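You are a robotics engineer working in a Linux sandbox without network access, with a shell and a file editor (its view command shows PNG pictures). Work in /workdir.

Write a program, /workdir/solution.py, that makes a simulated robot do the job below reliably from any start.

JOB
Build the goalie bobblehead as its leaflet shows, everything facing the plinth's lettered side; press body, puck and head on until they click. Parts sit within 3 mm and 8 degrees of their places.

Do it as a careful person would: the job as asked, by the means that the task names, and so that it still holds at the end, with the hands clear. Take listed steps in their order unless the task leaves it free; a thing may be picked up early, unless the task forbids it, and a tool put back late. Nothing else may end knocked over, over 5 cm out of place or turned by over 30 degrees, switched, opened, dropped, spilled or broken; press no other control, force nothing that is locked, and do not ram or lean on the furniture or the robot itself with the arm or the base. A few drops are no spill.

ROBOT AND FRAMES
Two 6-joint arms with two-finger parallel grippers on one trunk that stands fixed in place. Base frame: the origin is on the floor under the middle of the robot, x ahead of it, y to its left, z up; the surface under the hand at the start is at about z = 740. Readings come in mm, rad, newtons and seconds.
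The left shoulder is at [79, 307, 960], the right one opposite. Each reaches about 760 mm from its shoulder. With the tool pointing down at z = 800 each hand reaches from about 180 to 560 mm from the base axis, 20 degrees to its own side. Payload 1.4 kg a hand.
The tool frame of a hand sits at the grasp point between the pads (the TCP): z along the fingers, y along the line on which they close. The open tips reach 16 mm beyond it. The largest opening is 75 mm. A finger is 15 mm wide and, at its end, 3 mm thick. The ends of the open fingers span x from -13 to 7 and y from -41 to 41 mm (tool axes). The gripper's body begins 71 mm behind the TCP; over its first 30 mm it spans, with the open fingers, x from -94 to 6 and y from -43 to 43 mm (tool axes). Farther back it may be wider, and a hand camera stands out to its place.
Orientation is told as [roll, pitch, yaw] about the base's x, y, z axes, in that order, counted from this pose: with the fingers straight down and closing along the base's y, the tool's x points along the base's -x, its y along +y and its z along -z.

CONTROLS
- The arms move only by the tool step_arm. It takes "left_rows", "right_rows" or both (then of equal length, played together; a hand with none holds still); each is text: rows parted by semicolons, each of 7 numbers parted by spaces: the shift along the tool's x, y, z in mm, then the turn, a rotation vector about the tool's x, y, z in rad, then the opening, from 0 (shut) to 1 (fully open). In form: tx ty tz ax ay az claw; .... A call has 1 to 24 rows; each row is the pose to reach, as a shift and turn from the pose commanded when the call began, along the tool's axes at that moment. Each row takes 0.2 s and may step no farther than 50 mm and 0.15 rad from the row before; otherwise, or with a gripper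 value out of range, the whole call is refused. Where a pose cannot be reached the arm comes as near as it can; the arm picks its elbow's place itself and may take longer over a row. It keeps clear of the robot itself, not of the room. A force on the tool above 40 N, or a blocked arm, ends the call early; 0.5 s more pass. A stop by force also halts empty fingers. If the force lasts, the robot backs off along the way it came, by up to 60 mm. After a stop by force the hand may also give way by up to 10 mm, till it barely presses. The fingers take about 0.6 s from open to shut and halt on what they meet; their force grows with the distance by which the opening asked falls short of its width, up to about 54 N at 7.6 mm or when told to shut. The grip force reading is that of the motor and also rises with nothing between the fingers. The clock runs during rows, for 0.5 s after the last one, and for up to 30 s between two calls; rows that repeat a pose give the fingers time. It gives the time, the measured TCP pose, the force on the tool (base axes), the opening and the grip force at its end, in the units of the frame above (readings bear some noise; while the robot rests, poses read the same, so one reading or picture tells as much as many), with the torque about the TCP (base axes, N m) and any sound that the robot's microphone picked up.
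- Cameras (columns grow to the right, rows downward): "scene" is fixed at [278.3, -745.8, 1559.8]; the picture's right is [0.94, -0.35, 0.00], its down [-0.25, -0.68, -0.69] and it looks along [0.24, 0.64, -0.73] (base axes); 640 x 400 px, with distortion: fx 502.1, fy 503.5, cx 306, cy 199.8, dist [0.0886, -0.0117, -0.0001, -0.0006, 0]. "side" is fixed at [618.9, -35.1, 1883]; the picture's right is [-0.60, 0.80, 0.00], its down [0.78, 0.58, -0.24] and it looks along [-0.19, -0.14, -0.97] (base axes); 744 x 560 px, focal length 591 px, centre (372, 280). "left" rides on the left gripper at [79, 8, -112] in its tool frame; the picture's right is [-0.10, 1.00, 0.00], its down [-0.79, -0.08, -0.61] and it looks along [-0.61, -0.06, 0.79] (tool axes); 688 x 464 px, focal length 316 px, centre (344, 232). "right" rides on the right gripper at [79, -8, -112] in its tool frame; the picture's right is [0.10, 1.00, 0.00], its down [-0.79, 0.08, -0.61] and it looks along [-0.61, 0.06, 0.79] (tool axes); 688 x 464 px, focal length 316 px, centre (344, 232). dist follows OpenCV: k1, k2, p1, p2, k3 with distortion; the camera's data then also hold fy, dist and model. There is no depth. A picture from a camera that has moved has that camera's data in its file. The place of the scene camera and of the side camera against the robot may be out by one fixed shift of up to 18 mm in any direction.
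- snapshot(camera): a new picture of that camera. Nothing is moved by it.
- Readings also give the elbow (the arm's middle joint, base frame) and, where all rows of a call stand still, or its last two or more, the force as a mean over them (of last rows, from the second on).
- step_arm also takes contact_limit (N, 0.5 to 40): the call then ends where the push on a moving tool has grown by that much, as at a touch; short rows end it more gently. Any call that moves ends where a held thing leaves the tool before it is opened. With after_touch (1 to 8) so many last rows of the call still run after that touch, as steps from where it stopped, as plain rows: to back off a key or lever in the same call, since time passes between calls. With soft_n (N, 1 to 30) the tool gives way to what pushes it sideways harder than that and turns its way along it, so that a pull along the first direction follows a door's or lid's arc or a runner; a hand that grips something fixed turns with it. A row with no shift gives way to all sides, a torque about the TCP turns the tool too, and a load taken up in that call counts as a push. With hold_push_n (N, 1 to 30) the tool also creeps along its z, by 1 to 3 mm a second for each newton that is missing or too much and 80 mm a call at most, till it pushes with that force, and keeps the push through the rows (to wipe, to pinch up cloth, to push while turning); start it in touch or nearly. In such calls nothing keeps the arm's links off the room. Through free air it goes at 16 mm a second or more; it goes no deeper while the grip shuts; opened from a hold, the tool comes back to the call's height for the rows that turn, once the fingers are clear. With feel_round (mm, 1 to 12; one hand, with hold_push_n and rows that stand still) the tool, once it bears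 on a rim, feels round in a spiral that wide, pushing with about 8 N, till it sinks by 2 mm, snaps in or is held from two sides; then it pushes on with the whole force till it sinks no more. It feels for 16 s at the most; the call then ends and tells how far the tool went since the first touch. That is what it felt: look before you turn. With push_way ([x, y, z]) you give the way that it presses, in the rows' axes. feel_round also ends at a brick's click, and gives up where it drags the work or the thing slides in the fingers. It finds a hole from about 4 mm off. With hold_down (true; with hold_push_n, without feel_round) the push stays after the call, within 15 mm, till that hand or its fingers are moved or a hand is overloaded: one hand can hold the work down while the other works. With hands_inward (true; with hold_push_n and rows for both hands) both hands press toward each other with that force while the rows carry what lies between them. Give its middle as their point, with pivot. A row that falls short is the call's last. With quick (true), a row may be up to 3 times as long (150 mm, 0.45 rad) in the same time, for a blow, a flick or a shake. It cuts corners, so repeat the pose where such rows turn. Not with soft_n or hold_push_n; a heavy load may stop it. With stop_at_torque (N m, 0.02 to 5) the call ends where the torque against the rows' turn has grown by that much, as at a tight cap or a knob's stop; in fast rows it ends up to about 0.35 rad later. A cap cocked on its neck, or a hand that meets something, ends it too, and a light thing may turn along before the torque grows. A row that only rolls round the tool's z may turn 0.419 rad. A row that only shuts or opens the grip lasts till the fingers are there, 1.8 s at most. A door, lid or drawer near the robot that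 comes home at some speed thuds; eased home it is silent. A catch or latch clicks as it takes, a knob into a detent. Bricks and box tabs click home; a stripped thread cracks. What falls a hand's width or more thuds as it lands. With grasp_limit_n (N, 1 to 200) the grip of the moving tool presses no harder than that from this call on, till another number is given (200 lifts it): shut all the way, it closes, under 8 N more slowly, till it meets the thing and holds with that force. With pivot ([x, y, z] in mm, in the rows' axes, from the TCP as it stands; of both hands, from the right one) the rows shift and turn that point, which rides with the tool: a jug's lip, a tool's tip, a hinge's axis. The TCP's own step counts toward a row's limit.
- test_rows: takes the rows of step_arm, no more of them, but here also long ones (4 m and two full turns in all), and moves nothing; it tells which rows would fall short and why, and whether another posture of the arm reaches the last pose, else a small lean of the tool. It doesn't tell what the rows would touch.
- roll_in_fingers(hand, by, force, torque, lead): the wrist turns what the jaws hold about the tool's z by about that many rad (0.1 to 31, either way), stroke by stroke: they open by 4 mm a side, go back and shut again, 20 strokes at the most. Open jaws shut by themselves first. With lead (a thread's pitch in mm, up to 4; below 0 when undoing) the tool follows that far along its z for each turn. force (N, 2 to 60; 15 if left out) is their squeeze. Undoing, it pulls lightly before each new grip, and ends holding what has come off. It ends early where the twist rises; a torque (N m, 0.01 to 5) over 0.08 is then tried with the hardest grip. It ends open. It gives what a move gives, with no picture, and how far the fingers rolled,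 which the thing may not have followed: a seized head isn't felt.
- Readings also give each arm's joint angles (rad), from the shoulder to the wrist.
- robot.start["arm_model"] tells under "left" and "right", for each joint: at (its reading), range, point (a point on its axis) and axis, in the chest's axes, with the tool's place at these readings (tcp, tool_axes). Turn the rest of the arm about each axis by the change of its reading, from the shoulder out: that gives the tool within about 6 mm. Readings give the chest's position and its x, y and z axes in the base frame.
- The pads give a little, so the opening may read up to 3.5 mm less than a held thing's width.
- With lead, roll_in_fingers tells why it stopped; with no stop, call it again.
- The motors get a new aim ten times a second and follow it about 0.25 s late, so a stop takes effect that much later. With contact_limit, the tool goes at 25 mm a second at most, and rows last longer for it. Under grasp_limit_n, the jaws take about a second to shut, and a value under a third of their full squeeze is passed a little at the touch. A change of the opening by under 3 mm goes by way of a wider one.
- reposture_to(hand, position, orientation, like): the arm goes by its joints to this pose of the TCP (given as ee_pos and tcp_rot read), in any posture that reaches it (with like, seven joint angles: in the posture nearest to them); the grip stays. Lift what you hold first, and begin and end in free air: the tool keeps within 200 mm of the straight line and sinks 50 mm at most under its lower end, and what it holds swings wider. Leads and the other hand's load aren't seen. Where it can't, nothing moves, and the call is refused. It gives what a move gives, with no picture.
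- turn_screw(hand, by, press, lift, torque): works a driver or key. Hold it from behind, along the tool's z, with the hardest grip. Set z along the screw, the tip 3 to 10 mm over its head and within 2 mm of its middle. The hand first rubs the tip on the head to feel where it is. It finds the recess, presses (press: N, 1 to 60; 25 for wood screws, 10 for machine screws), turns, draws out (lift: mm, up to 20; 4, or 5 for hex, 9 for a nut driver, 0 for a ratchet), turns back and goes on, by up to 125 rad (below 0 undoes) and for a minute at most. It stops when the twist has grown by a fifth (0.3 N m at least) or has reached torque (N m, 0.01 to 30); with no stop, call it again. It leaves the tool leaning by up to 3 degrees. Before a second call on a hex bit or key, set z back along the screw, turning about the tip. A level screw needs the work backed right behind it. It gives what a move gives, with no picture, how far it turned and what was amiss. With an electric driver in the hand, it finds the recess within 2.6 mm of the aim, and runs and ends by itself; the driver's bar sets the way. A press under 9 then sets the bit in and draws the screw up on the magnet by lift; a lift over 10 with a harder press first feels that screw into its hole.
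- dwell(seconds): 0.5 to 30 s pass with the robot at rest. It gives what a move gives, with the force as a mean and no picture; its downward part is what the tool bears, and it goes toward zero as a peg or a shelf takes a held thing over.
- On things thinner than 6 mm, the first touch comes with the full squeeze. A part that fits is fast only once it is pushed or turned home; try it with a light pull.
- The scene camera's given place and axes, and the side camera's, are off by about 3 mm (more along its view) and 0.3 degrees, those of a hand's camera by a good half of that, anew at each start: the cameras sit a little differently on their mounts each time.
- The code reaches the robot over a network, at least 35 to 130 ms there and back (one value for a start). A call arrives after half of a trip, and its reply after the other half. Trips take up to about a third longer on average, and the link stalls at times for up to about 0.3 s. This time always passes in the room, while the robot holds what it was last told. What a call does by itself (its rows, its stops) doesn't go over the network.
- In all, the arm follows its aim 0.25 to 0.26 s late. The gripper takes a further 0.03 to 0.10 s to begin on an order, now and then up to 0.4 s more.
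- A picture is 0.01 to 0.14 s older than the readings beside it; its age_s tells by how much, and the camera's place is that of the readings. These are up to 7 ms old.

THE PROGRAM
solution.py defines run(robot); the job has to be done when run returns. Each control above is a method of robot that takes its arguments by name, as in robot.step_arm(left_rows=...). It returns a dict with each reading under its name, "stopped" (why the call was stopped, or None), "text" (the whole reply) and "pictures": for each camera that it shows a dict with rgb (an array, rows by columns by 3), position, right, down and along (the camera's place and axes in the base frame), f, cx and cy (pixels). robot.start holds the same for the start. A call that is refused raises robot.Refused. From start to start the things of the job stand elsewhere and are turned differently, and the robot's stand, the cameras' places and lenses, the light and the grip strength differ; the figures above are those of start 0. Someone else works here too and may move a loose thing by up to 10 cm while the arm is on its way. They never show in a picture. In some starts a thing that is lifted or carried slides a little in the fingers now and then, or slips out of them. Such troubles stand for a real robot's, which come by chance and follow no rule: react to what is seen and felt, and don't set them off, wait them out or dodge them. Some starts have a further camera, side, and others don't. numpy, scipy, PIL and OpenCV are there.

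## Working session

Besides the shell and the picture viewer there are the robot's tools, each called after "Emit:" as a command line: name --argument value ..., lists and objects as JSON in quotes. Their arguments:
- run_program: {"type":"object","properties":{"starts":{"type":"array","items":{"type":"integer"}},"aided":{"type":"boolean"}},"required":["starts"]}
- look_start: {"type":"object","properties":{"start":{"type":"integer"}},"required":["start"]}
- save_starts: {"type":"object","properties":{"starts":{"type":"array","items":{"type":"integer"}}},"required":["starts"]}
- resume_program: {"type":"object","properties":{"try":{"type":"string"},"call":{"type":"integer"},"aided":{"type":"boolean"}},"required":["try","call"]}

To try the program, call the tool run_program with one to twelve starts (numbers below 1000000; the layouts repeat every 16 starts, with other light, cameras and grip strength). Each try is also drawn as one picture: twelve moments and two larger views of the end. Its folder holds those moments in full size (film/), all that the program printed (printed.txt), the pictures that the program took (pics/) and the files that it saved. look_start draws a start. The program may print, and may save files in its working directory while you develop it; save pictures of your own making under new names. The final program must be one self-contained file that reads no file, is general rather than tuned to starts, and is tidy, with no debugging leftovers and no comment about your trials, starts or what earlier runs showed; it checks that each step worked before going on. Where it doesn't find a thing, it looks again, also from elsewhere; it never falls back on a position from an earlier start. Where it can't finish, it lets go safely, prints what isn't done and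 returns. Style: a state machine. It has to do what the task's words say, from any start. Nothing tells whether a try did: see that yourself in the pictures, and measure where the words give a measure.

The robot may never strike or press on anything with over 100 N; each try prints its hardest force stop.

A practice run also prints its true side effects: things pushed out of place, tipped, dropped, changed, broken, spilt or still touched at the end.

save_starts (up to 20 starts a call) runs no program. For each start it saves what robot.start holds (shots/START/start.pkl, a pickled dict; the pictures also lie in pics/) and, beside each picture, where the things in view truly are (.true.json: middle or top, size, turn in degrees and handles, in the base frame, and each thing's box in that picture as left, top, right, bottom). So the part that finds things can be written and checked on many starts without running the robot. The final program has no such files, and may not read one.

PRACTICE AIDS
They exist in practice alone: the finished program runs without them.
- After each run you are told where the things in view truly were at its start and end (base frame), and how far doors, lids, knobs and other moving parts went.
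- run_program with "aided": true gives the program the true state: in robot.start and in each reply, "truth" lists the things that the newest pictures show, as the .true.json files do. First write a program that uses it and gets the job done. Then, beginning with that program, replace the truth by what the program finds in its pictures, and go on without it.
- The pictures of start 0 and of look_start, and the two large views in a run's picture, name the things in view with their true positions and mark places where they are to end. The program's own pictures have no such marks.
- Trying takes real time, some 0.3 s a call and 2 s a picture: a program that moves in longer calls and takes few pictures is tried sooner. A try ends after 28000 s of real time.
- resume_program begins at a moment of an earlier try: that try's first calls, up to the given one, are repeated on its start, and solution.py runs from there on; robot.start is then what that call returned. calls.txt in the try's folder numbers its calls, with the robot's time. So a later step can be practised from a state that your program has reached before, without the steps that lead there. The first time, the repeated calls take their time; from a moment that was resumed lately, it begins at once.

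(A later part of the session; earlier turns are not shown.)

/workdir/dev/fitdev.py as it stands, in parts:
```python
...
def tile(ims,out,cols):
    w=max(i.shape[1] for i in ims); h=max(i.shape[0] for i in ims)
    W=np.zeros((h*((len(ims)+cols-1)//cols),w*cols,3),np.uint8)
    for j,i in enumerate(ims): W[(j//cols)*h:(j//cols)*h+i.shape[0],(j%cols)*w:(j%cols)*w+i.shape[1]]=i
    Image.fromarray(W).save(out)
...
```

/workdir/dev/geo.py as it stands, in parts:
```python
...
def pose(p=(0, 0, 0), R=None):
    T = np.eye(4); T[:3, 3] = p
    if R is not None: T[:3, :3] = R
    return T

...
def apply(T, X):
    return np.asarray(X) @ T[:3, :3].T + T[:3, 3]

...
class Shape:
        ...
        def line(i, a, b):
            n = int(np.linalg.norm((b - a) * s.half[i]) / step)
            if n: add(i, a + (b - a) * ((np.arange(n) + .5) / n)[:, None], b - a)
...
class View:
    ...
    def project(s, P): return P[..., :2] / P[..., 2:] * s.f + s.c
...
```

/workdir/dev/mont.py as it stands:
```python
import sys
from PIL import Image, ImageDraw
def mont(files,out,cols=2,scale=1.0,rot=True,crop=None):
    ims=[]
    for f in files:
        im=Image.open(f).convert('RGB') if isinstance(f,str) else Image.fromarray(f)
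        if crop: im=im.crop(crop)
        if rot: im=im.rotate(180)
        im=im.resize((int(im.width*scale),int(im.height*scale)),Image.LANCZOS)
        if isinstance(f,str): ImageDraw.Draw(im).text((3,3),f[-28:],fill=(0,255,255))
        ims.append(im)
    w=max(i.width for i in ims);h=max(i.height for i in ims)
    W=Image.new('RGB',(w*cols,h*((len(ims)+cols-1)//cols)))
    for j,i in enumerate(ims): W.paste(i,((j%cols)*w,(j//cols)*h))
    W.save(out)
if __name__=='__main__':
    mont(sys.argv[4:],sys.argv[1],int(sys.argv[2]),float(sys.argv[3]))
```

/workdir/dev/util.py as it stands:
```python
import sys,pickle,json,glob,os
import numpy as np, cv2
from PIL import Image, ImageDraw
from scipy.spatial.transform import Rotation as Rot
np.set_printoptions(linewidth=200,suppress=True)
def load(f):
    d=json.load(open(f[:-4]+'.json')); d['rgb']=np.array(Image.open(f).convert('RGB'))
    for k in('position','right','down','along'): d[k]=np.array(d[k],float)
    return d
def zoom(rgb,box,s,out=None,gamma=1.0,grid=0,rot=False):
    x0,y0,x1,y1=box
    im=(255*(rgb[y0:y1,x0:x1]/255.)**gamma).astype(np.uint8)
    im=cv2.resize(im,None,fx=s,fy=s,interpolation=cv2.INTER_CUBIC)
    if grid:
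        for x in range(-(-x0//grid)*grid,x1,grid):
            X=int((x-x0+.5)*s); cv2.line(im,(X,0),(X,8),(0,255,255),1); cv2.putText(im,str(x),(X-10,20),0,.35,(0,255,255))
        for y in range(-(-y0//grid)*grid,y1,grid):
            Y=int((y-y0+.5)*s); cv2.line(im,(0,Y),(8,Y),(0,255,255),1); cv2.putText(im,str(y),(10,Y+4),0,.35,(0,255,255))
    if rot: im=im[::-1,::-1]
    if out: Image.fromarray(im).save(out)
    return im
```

View /tmp/m1.png

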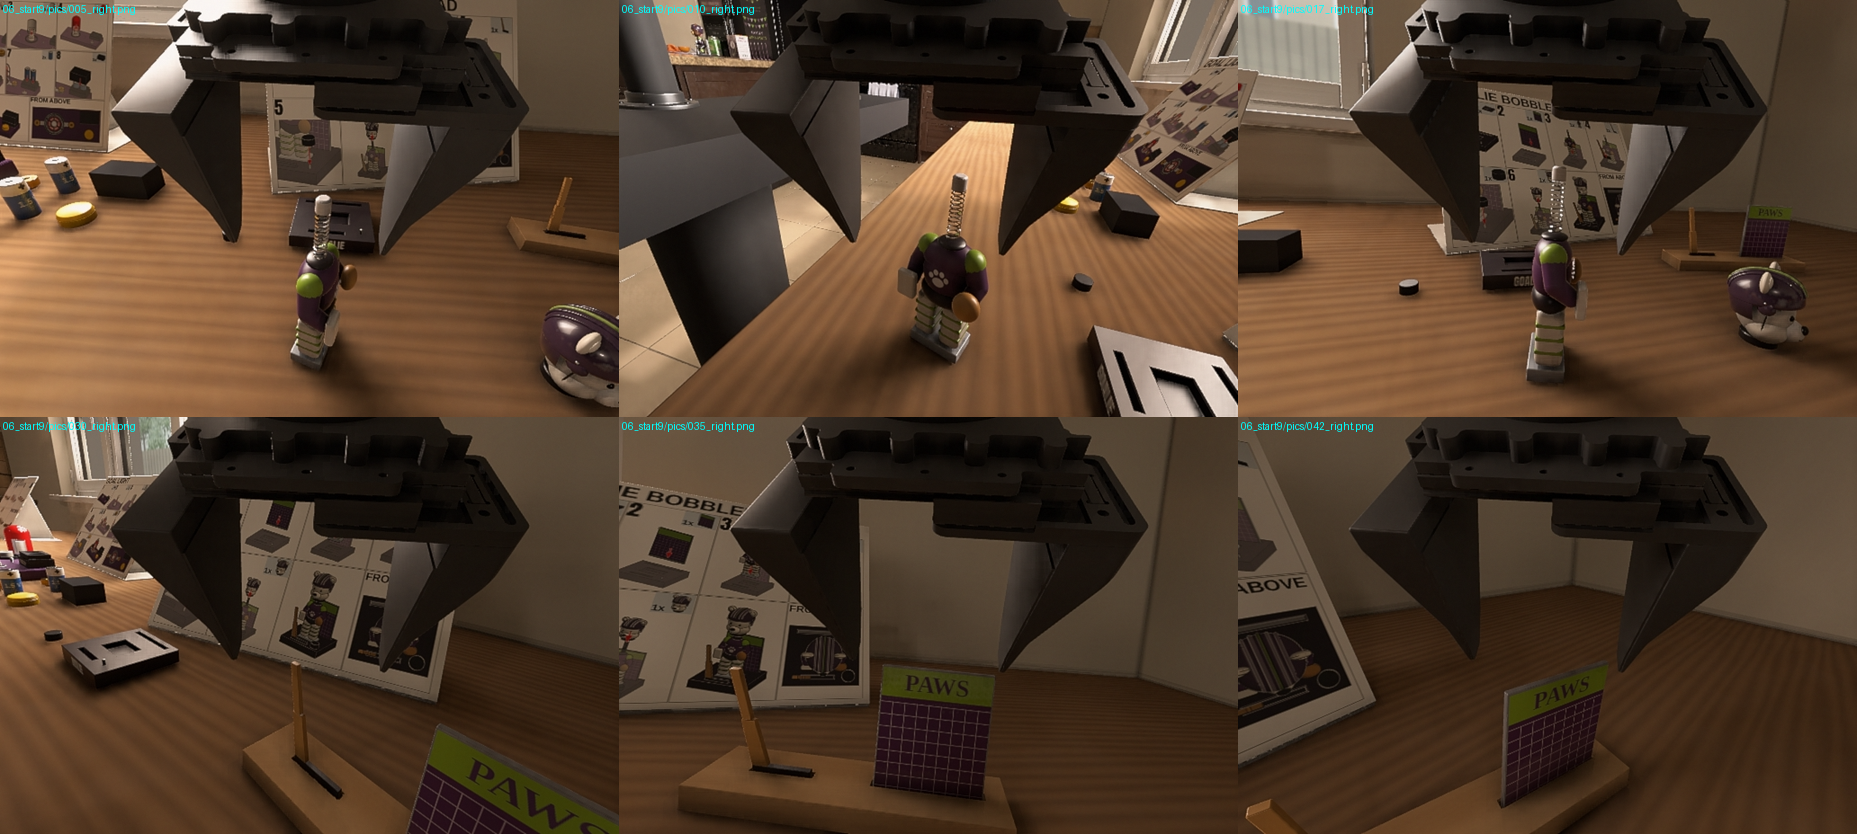

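View /tmp/m2.png

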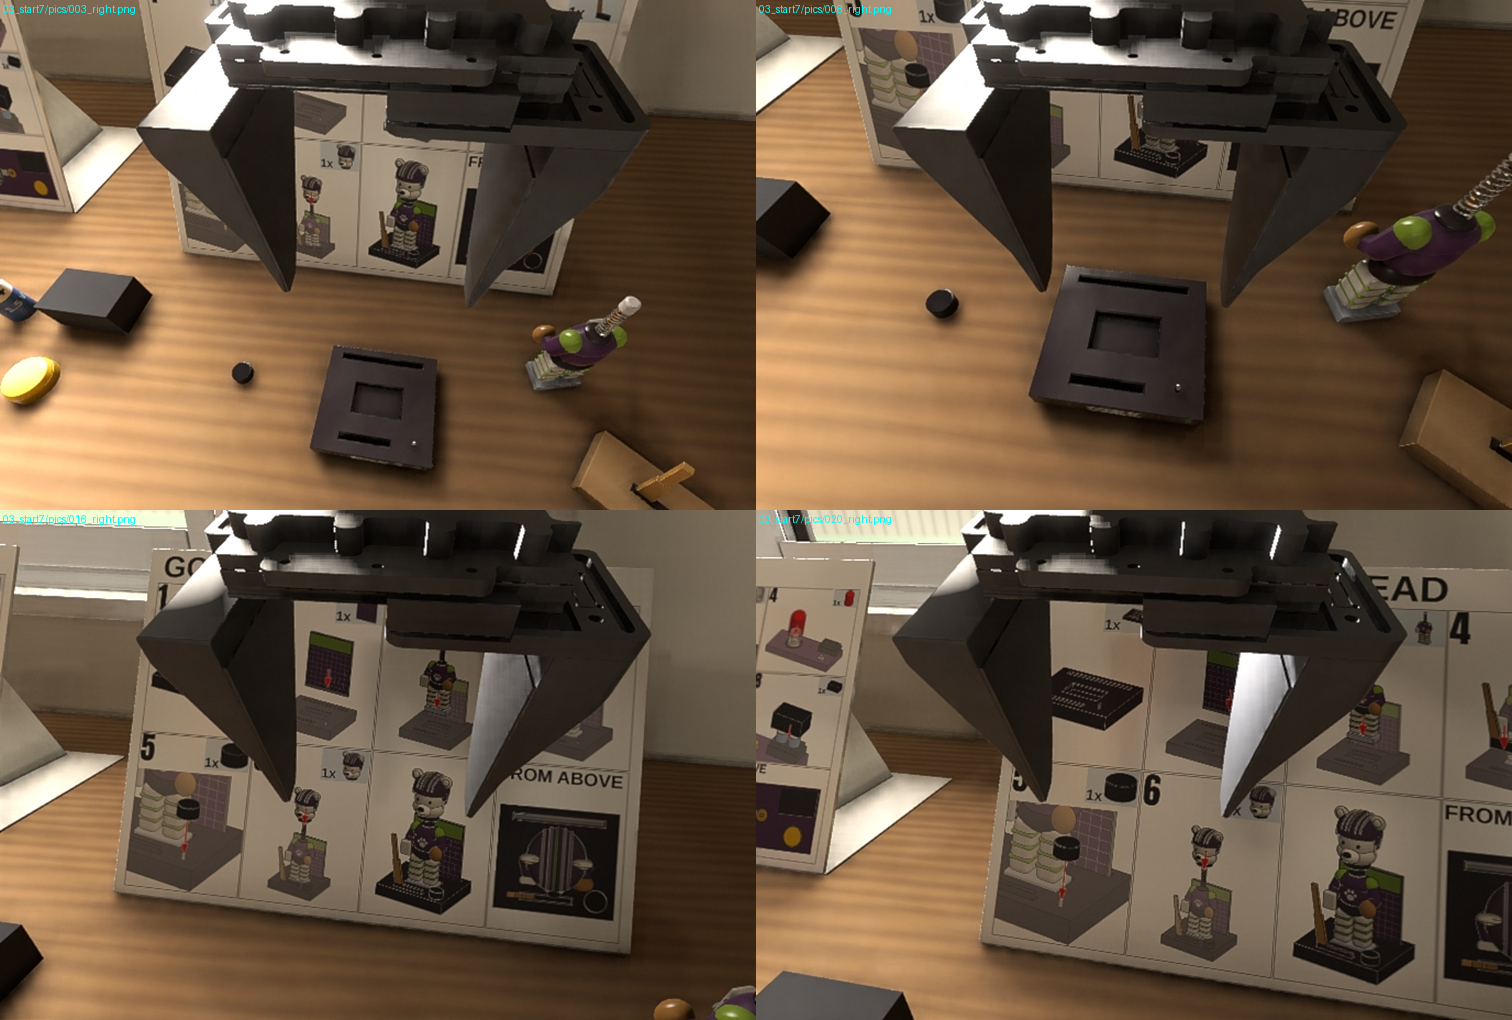

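```bash
cd /workdir; python3 -c "
import pickle,numpy as np
np.set_printoptions(linewidth=200,suppress=True,precision=4)
for s in (0,5):
  st=pickle.load(open(f'shots/{s}/start.pkl','rb'))
  for side in ('left','right'):
    m=st['arm_model'][side]
    for k,v in m.items(): print(side,k,np.array(v).tolist())
    print(st[side+'_ee_pos'],st[side+'_tcp_rot'],st[side+'_joint angles'],st['chest position'])
    if s: break
print({k:(v if k!='rgb' else v.shape) for k,v in st['pictures']['scene'].items()})
print({k:(v if k!='rgb' else v.shape) for k,v in st['pictures']['left'].items()})
"; python3 dev/mont.py /tmp/m1.png 4 0.75 shots/{0,1,2,3,4,5,6,7,8,9,10,11,12,13,14,15}/pics/000_scene.png; python3 -c "
from PIL import Image
import sys; sys.path.insert(0,'/workdir/dev')
from mont import mont
mont([f'/workdir/shots/{i}/pics/000_scene.png' for i in range(16)],'/tmp/m1.png',4,.75,rot=False)"
```

```text
left at [-0.36024, 0.12374, 0.0, 1.78477, 1.24372, 1.57254, -0.34819]
left range [[-2.58309, 3.01942], [-1.53589, 2.05949], [0.0, 0.0], [0.03491, 3.05433], [-1.53589, 1.53589], [0.03491, 3.10669], [-2.05949, 2.05949]]
left point [[60.0, 300.0, -40.9], [78.7, 307.0, 0.0], [78.7, 307.0, 0.0], [109.2, 318.5, 262.0], [344.2, 407.0, 237.4], [380.4, 420.7, 163.0], [343.0, 406.7, 128.1]]
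left axis [[0.0, 0.0, -1.0], [-0.3524, 0.9358, 0.0], [0.0, 0.0, 0.0], [-0.3524, 0.9358, 0.0], [-0.3524, 0.9358, 0.0], [0.9358, 0.3524, -0.0108], [0.0107, 0.0021, 0.9999]]
left slides [False, False, False, False, False, False, False]
left tcp [297.6, 405.9, -2.4]
left tool_axes [[-0.9999, -0.0119, 0.0107], [-0.0119, 0.9999, -0.002], [-0.0107, -0.0021, -0.9999]]
[297.6, 405.9, 957.6] [-0.002, 0.01, 0.012] [-0.36, 0.124, 0.0, 1.785, 1.244, 1.573, -0.349] [0.0, 0.2, 959.8]
right at [-0.80774, 0.09006, 0.0, 1.55963, 1.49487, 1.57411, -0.79447]
right range [[-2.58309, 3.01942], [-1.53589, 2.05949], [0.0, 0.0], [0.03491, 3.05433], [-1.53589, 1.53589], [0.03491, 3.10669], [-2.05949, 2.05949]]
right point [[60.0, -300.0, -40.9], [73.8, -314.4, 0.0], [73.8, -314.4, 0.0], [90.3, -331.6, 262.9], [262.3, -511.5, 303.4], [289.4, -540.0, 229.3], [262.0, -511.4, 194.1]]
right axis [[0.0, 0.0, 1.0], [0.7228, 0.6911, 0.0], [0.0, 0.0, 0.0], [0.7228, 0.6911, 0.0], [0.7228, 0.6911, 0.0], [-0.6911, 0.7228, 0.003], [-0.0044, -0.0001, -1.0]]
right slides [False, False, False, False, False, False, False]
right tcp [217.4, -510.8, 63.3]
right tool_axes [[-0.9999, 0.0133, 0.0044], [0.0133, 0.9999, -0.0002], [-0.0044, -0.0001, -1.0]]
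[217.5, -510.8, 1023.4] [0.0, 0.005, -0.014] [-0.808, 0.091, 0.0, 1.56, 1.496, 1.574, -0.794] [0.0, 0.2, 959.8]
left at [0.95487, 0.66096, 0.0, 1.02451, 1.47847, 1.57882, 0.93846]
left range [[-2.58309, 3.01942], [-1.53589, 2.05949], [0.0, 0.0], [0.03491, 3.05433], [-1.53589, 1.53589], [0.03491, 3.10669], [-2.05949, 2.05949]]
left point [[60.0, 300.0, -40.9], [71.5, 283.7, 0.0], [71.5, 283.7, 0.0], [165.1, 151.4, 208.4], [309.7, -52.9, 240.0], [331.6, -83.8, 165.1], [308.5, -50.7, 130.7]]
left axis [[0.0, 0.0, -1.0], [0.8163, 0.5777, 0.0], [0.0, 0.0, 0.0], [0.8163, 0.5777, 0.0], [0.8163, 0.5777, 0.0], [0.5775, -0.8161, -0.0224], [0.0064, -0.0228, 0.9997]]
left slides [False, False, False, False, False, False, False]
left tcp [263.7, -47.0, 0.1]
left tool_axes [[-0.9998, 0.0165, 0.0068], [0.0167, 0.9996, 0.0227], [-0.0064, 0.0228, -0.9997]]
[263.7, -47.0, 960.1] [0.023, 0.007, -0.016] [0.955, 0.661, 0.0, 1.025, 1.478, 1.58, 0.939] [-0.1, 0.0, 960.2]
{'position': array([ 152.2, -860.1, 1352.7]), 'right': array([ 0.9431, -0.3326,  0.    ]), 'down': array([-0.1882, -0.5337, -0.8245]), 'along': array([ 0.2742,  0.7776, -0.5659]), 'f': 533.9, 'cx': 306.0, 'cy': 199.8, 'fy': 535.3, 'dist': array([ 0.0886, -0.0117, -0.0001, -0.0006,  0.    ]), 'model': 'radial', 'age_s': 0.035, 'rgb': (400, 640, 3)}
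{'position': array([ 186.3,  -39.5, 1074.1]), 'right': array([0.1142, 0.9932, 0.0234]), 'down': array([ 0.7892, -0.1049,  0.605 ]), 'along': array([ 0.6034, -0.0505, -0.7959]), 'f': 316.1, 'cx': 344.0, 'cy': 232.0, 'age_s': 0.047, 'rgb': (464, 688, 3)}
```

View /tmp/m1.png

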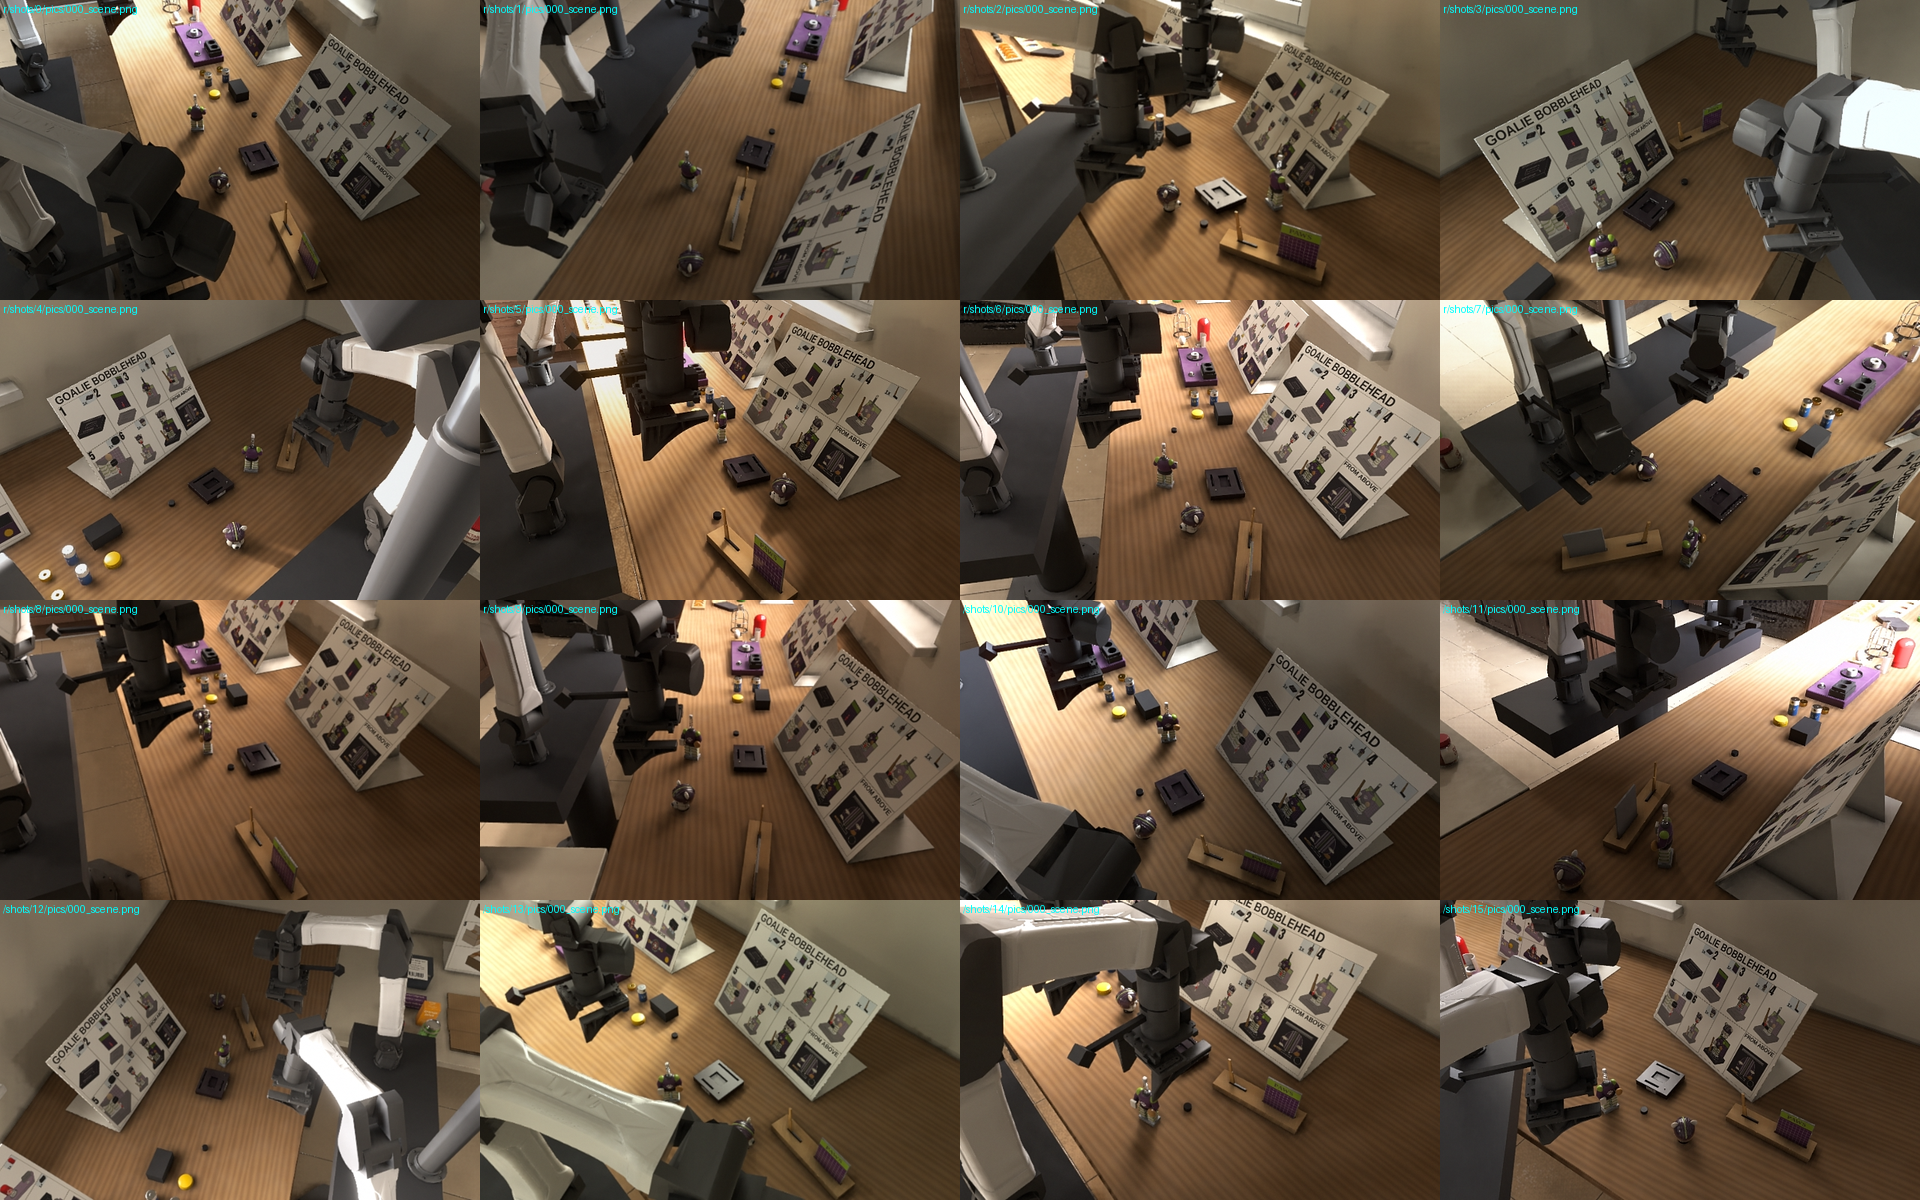

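```bash
cd /workdir; python3 -c "
import pickle,sys,numpy as np
sys.path.insert(0,'dev')
from mont import mont
st,log=pickle.load(open('runs/006_start14/log.pkl','rb'))
print([l['tag'] for l in log])
ims=[(255*(l['pic']['rgb']/255.)**.5).astype(np.uint8) for l in log[:6]]
mont(ims,'/tmp/m1.png',3,.9)
"
```

```text
[('grip', 0, 1), ('grip', 0, 0), ('shut',), ('grip', 1.57, 1), ('grip', 1.57, 0), ('shut',), ('grip', 2.3, 1), ('grip', -1.2, 1), ('body', 0, 80), ('body', 0, 50), ('body', 45, 50), ('body', 100, 40), ('body', 60, 25), ('body', 20, 25), ('body', -20, 25), ('body', -45, 35), ('body', -70, 45), ('stick', 0, 25), ('stick', 0, 50), ('stick', 40, 40), ('stick', -40, 40), ('backdrop', 0, 25), ('backdrop', 0, 50), ('backdrop', 40, 40), ('backdrop', -40, 40)]
```

View /tmp/m1.png

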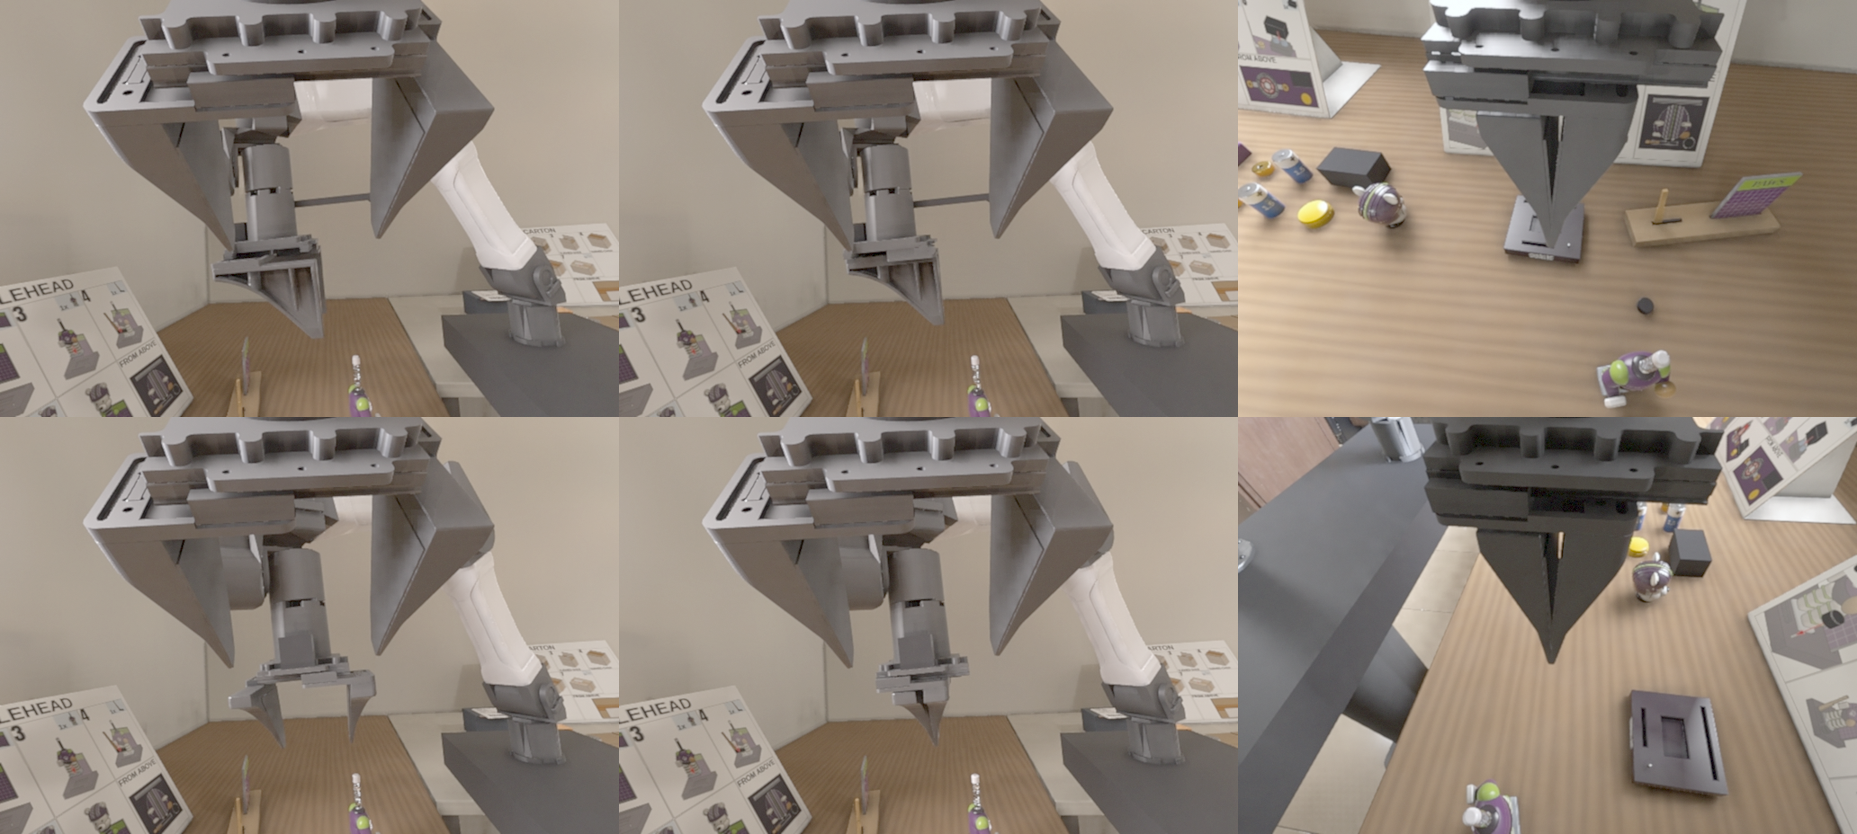

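```bash
cd /workdir; cat > dev/grip.py <<'E'
from fitdev import *
from scipy.spatial import ConvexHull
R0=np.diag([-1.,1,-1])
def tool(r,side): return pose(r[side+'_ee_pos'],Rot.from_euler('xyz',r[side+'_tcp_rot']).as_matrix()@R0)
FINGER=[[(6.5,0,16),(6.5,2,16),(1,0,16),(1,2,16),(-14,0,0),(-14,3,0),(6.5,5,0),(-55,1.5,-42),(-55,8,-42),(6.5,24,-45),(6.5,2,-58),(6.5,27,-58),(-55,2,-58),(-55,20,-58)],
 [(-55,1.5,-42),(-55,8,-42),(-55,2,-58),(-55,20,-58),(-94,2,-58),(-94,14,-58),(-94,2,-70),(-94,14,-70),(6.5,2,-70),(6.5,27,-70),(6.5,2,-58),(6.5,27,-58)]]
def edges(V):
    h=ConvexHull(V); E=set()
    for i,s in enumerate(h.simplices):
        for k,j in enumerate(h.neighbors[i]):
            if h.equations[i,:3]@h.equations[j,:3]<.999: E.add(tuple(sorted(np.delete(s,k))))
    return E
if __name__=='__main__':
    st,log=pickle.load(open('runs/006_start14/log.pkl','rb')); ims=[]
    print(log[0].keys())
    for i,box,s,sh in((1,(300,80,480,320),4,None),(4,(300,80,480,320),4,None),(3,(300,80,480,320),4,None)):
        l=log[i]; v=View(l['pic']); im=zoom(v.rgb,box,s,gamma=.5).copy(); T=inv(v.T)@tool(l['A'],'right'); w=l['A']['right_width']
        tip={1:(330.5,103.5),4:(335,101),3:(333,97)}[i]; T=pose(np.r_[tip-v.project(apply(T,[4,0,16])),0]*T[2,3]/v.f)@T
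        for sg in(-1,1):
            for V in FINGER:
                V=(np.array(V)+[0,w/2,0])*[1,sg,1]; uv=(v.project(apply(T,V))-box[:2]+.5)*s
                for a,b in edges(V): cv2.line(im,tuple(uv[a].astype(int)),tuple(uv[b].astype(int)),(0,255,255) if sg>0 else (255,0,0),1)
        ims.append(im[::-1,::-1])
    tile(ims,'/tmp/m1.png',3); ims=[]
    for i,side,R in((2,'right','A'),(9,'right','A'),(0,'left','L')):
        l=log[i]; v=View(l['pic']); box=(60,140,630,464); s=2; im=zoom(v.rgb,box,s,gamma=.5).copy(); r=l[R]; T=inv(v.T)@tool(r,side); w=r[side+'_width']; print(w,inv(T)[:3,3])
        for sg in(-1,1):
            for V in FINGER:
                V=(np.array(V)+[0,w/2,0])*[1,sg,1]; uv=(v.project(apply(T,V))-box[:2]+.5)*s
                for a,b in edges(V): cv2.line(im,tuple(uv[a].astype(int)),tuple(uv[b].astype(int)),(0,255,255) if sg>0 else (255,0,0),1)
        ims.append(im[::-1,::-1])
    tile(ims[:2],'/tmp/m2.png',1)
E
cd /workdir && PYTHONPATH=dev python3 dev/grip.py
```

```text
Traceback (most recent call last):
  File "/workdir/dev/grip.py", line 1, in <module>
    from fitdev import *
  File "/workdir/dev/fitdev.py", line 2, in <module>
    from util import *; from geo import *; from models import *
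    ^^^^^^^^^^^^^^^^^^
  File "/workdir/dev/util.py", line 2, in <module>
    import numpy as np, cv2
ModuleNotFoundError: No module named 'cv2'
```

View /tmp/m1.png

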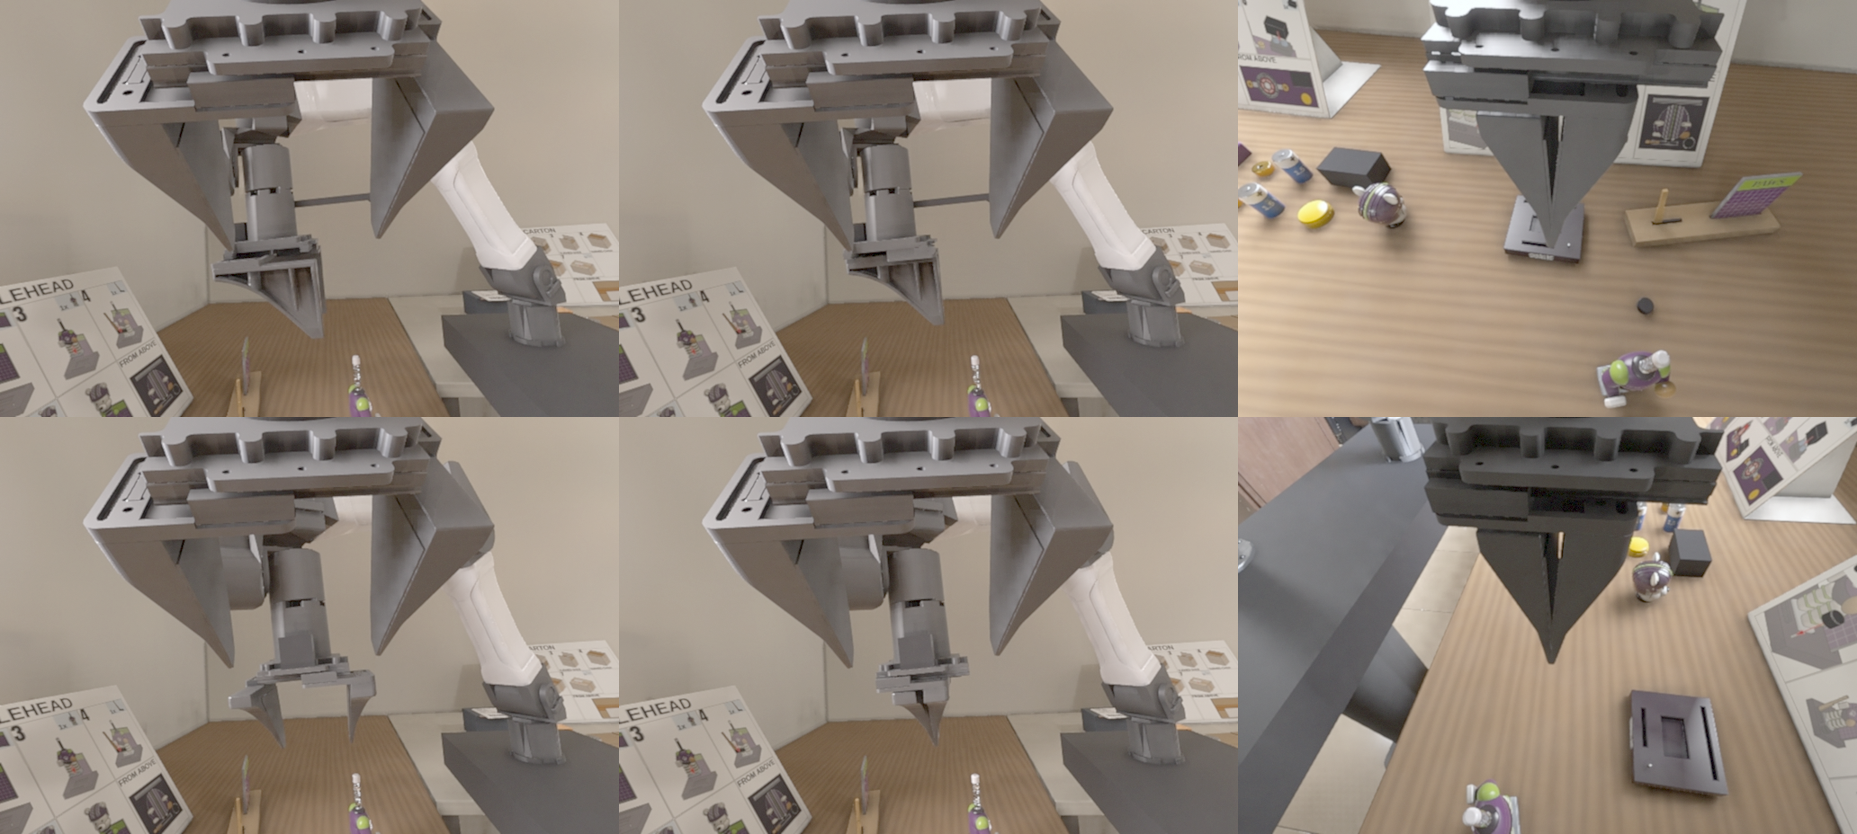

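View /tmp/m2.png

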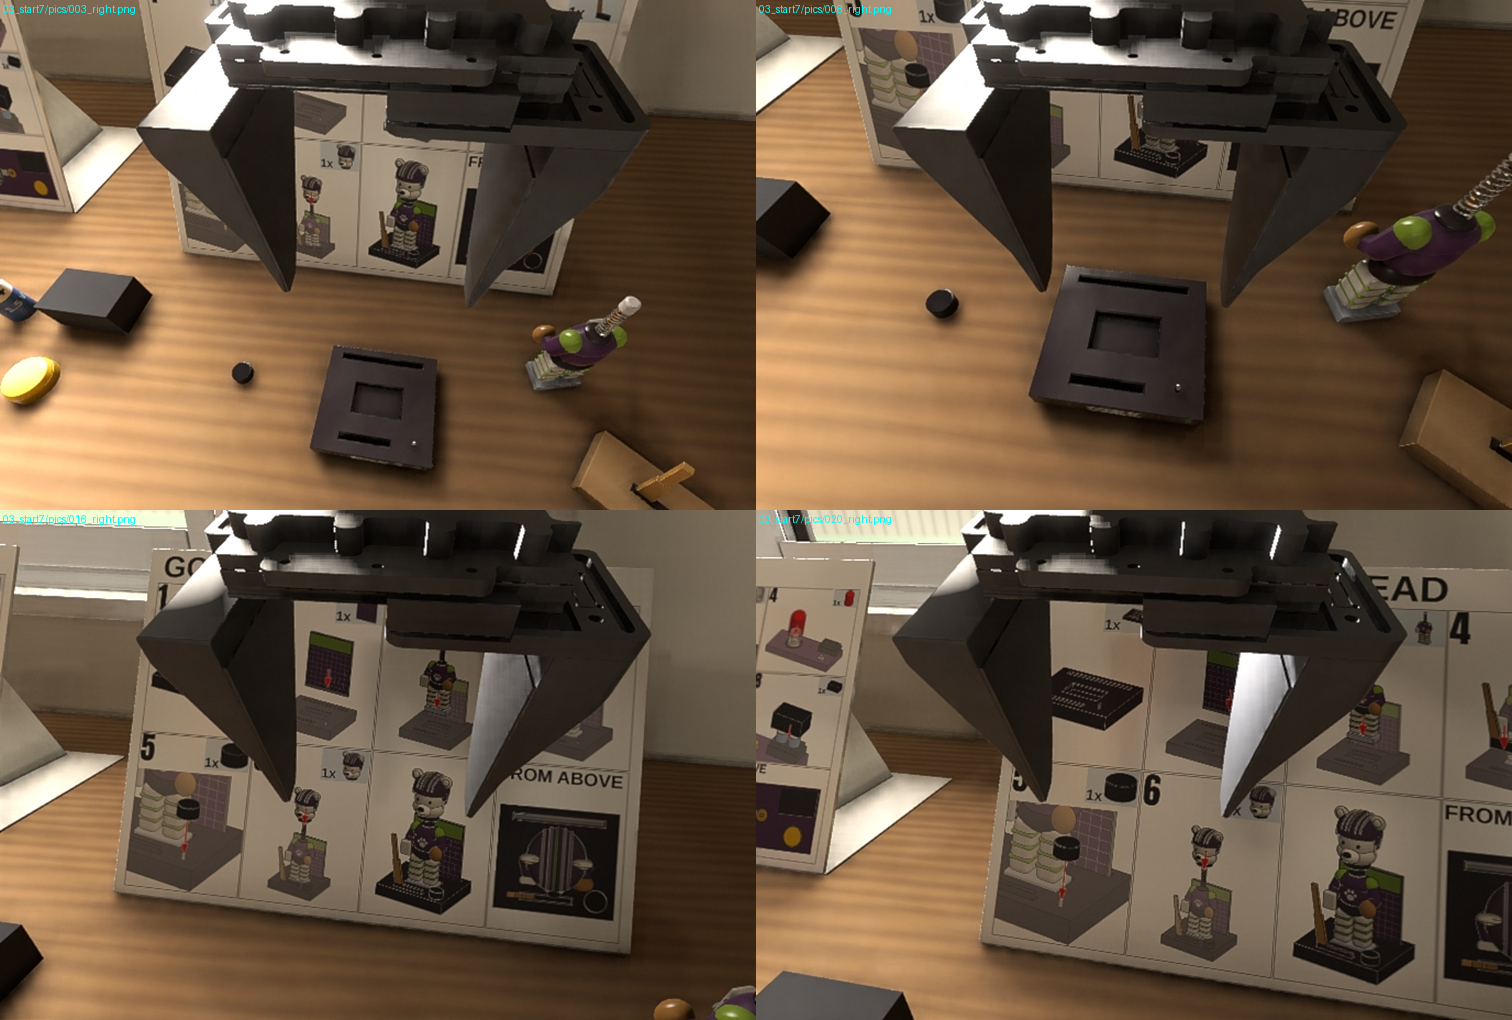

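```bash
cd /workdir && python3 dev/grip.py
```

```text
dict_keys(['tag', 'pic', 'A', 'L'])Traceback (most recent call last):
  File "/workdir/dev/grip.py", line 17, in <module>
    l=log[i]; v=View(l['pic']); im=zoom(v.rgb,box,s,gamma=.5).copy(); T=inv(v.T)@tool(l['A'],'right'); w=l['A']['right_width']
                                                                                 ~~~~^^^^^^^^^^^^^^^^
  File "/workdir/dev/grip.py", line 4, in tool
    def tool(r,side): return pose(r[side+'_ee_pos'],Rot.from_euler('xyz',r[side+'_tcp_rot']).as_matrix()@R0)
                                  ~^^^^^^^^^^^^^^^^
TypeError: tuple indices must be integers or slices, not str
```

```bash
cd /workdir && grep -n "log.append" -A1 runs/006_start14/solution.py; python3 -c "
import pickle
st,log=pickle.load(open('runs/006_start14/log.pkl','rb')); print(log[0]['A'],log[0]['L'])"
```

```text
89:        pic=robot.snapshot(camera=cam)['pictures'][cam]; log.append(dict(tag=tag,pic=pic,A=A.meas(),L=L.meas()))
90-    T={t['name']:t for t in robot.start['truth']}
(array([ 380.1, -117. ,  962.4]), array([[-9.99992000e-01, -1.99998633e-05,  3.99993933e-03],
       [ 0.00000000e+00,  9.99987500e-01,  4.99997917e-03],
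       [-3.99998933e-03,  4.99993917e-03, -9.99979500e-01]])) (array([ 359.4,   65.8, 1061.5]), array([[-0.10165382,  0.98386749,  0.14721161],
       [ 0.51252994,  0.17862309, -0.83988502],
       [-0.85263096, -0.00992716, -0.52241927]]))
```

```bash
cd /workdir && sed -i "s/^def tool.*/def tool(r,side): return pose(*r)/; s/w=l\['A'\]\['right_width'\]/w=75*l['tag'][2]/; s/w=r\[side+'_width'\]/w=0 if i==2 else 75/" dev/grip.py && python3 dev/grip.py
```

```text
dict_keys(['tag', 'pic', 'A', 'L'])
0 [  78.8509668    -6.23783583 -112.44889701]
75 [  78.84288969   -6.19468502 -112.35748583]
75 [  78.6301011     8.82577078 -113.37650978]
```

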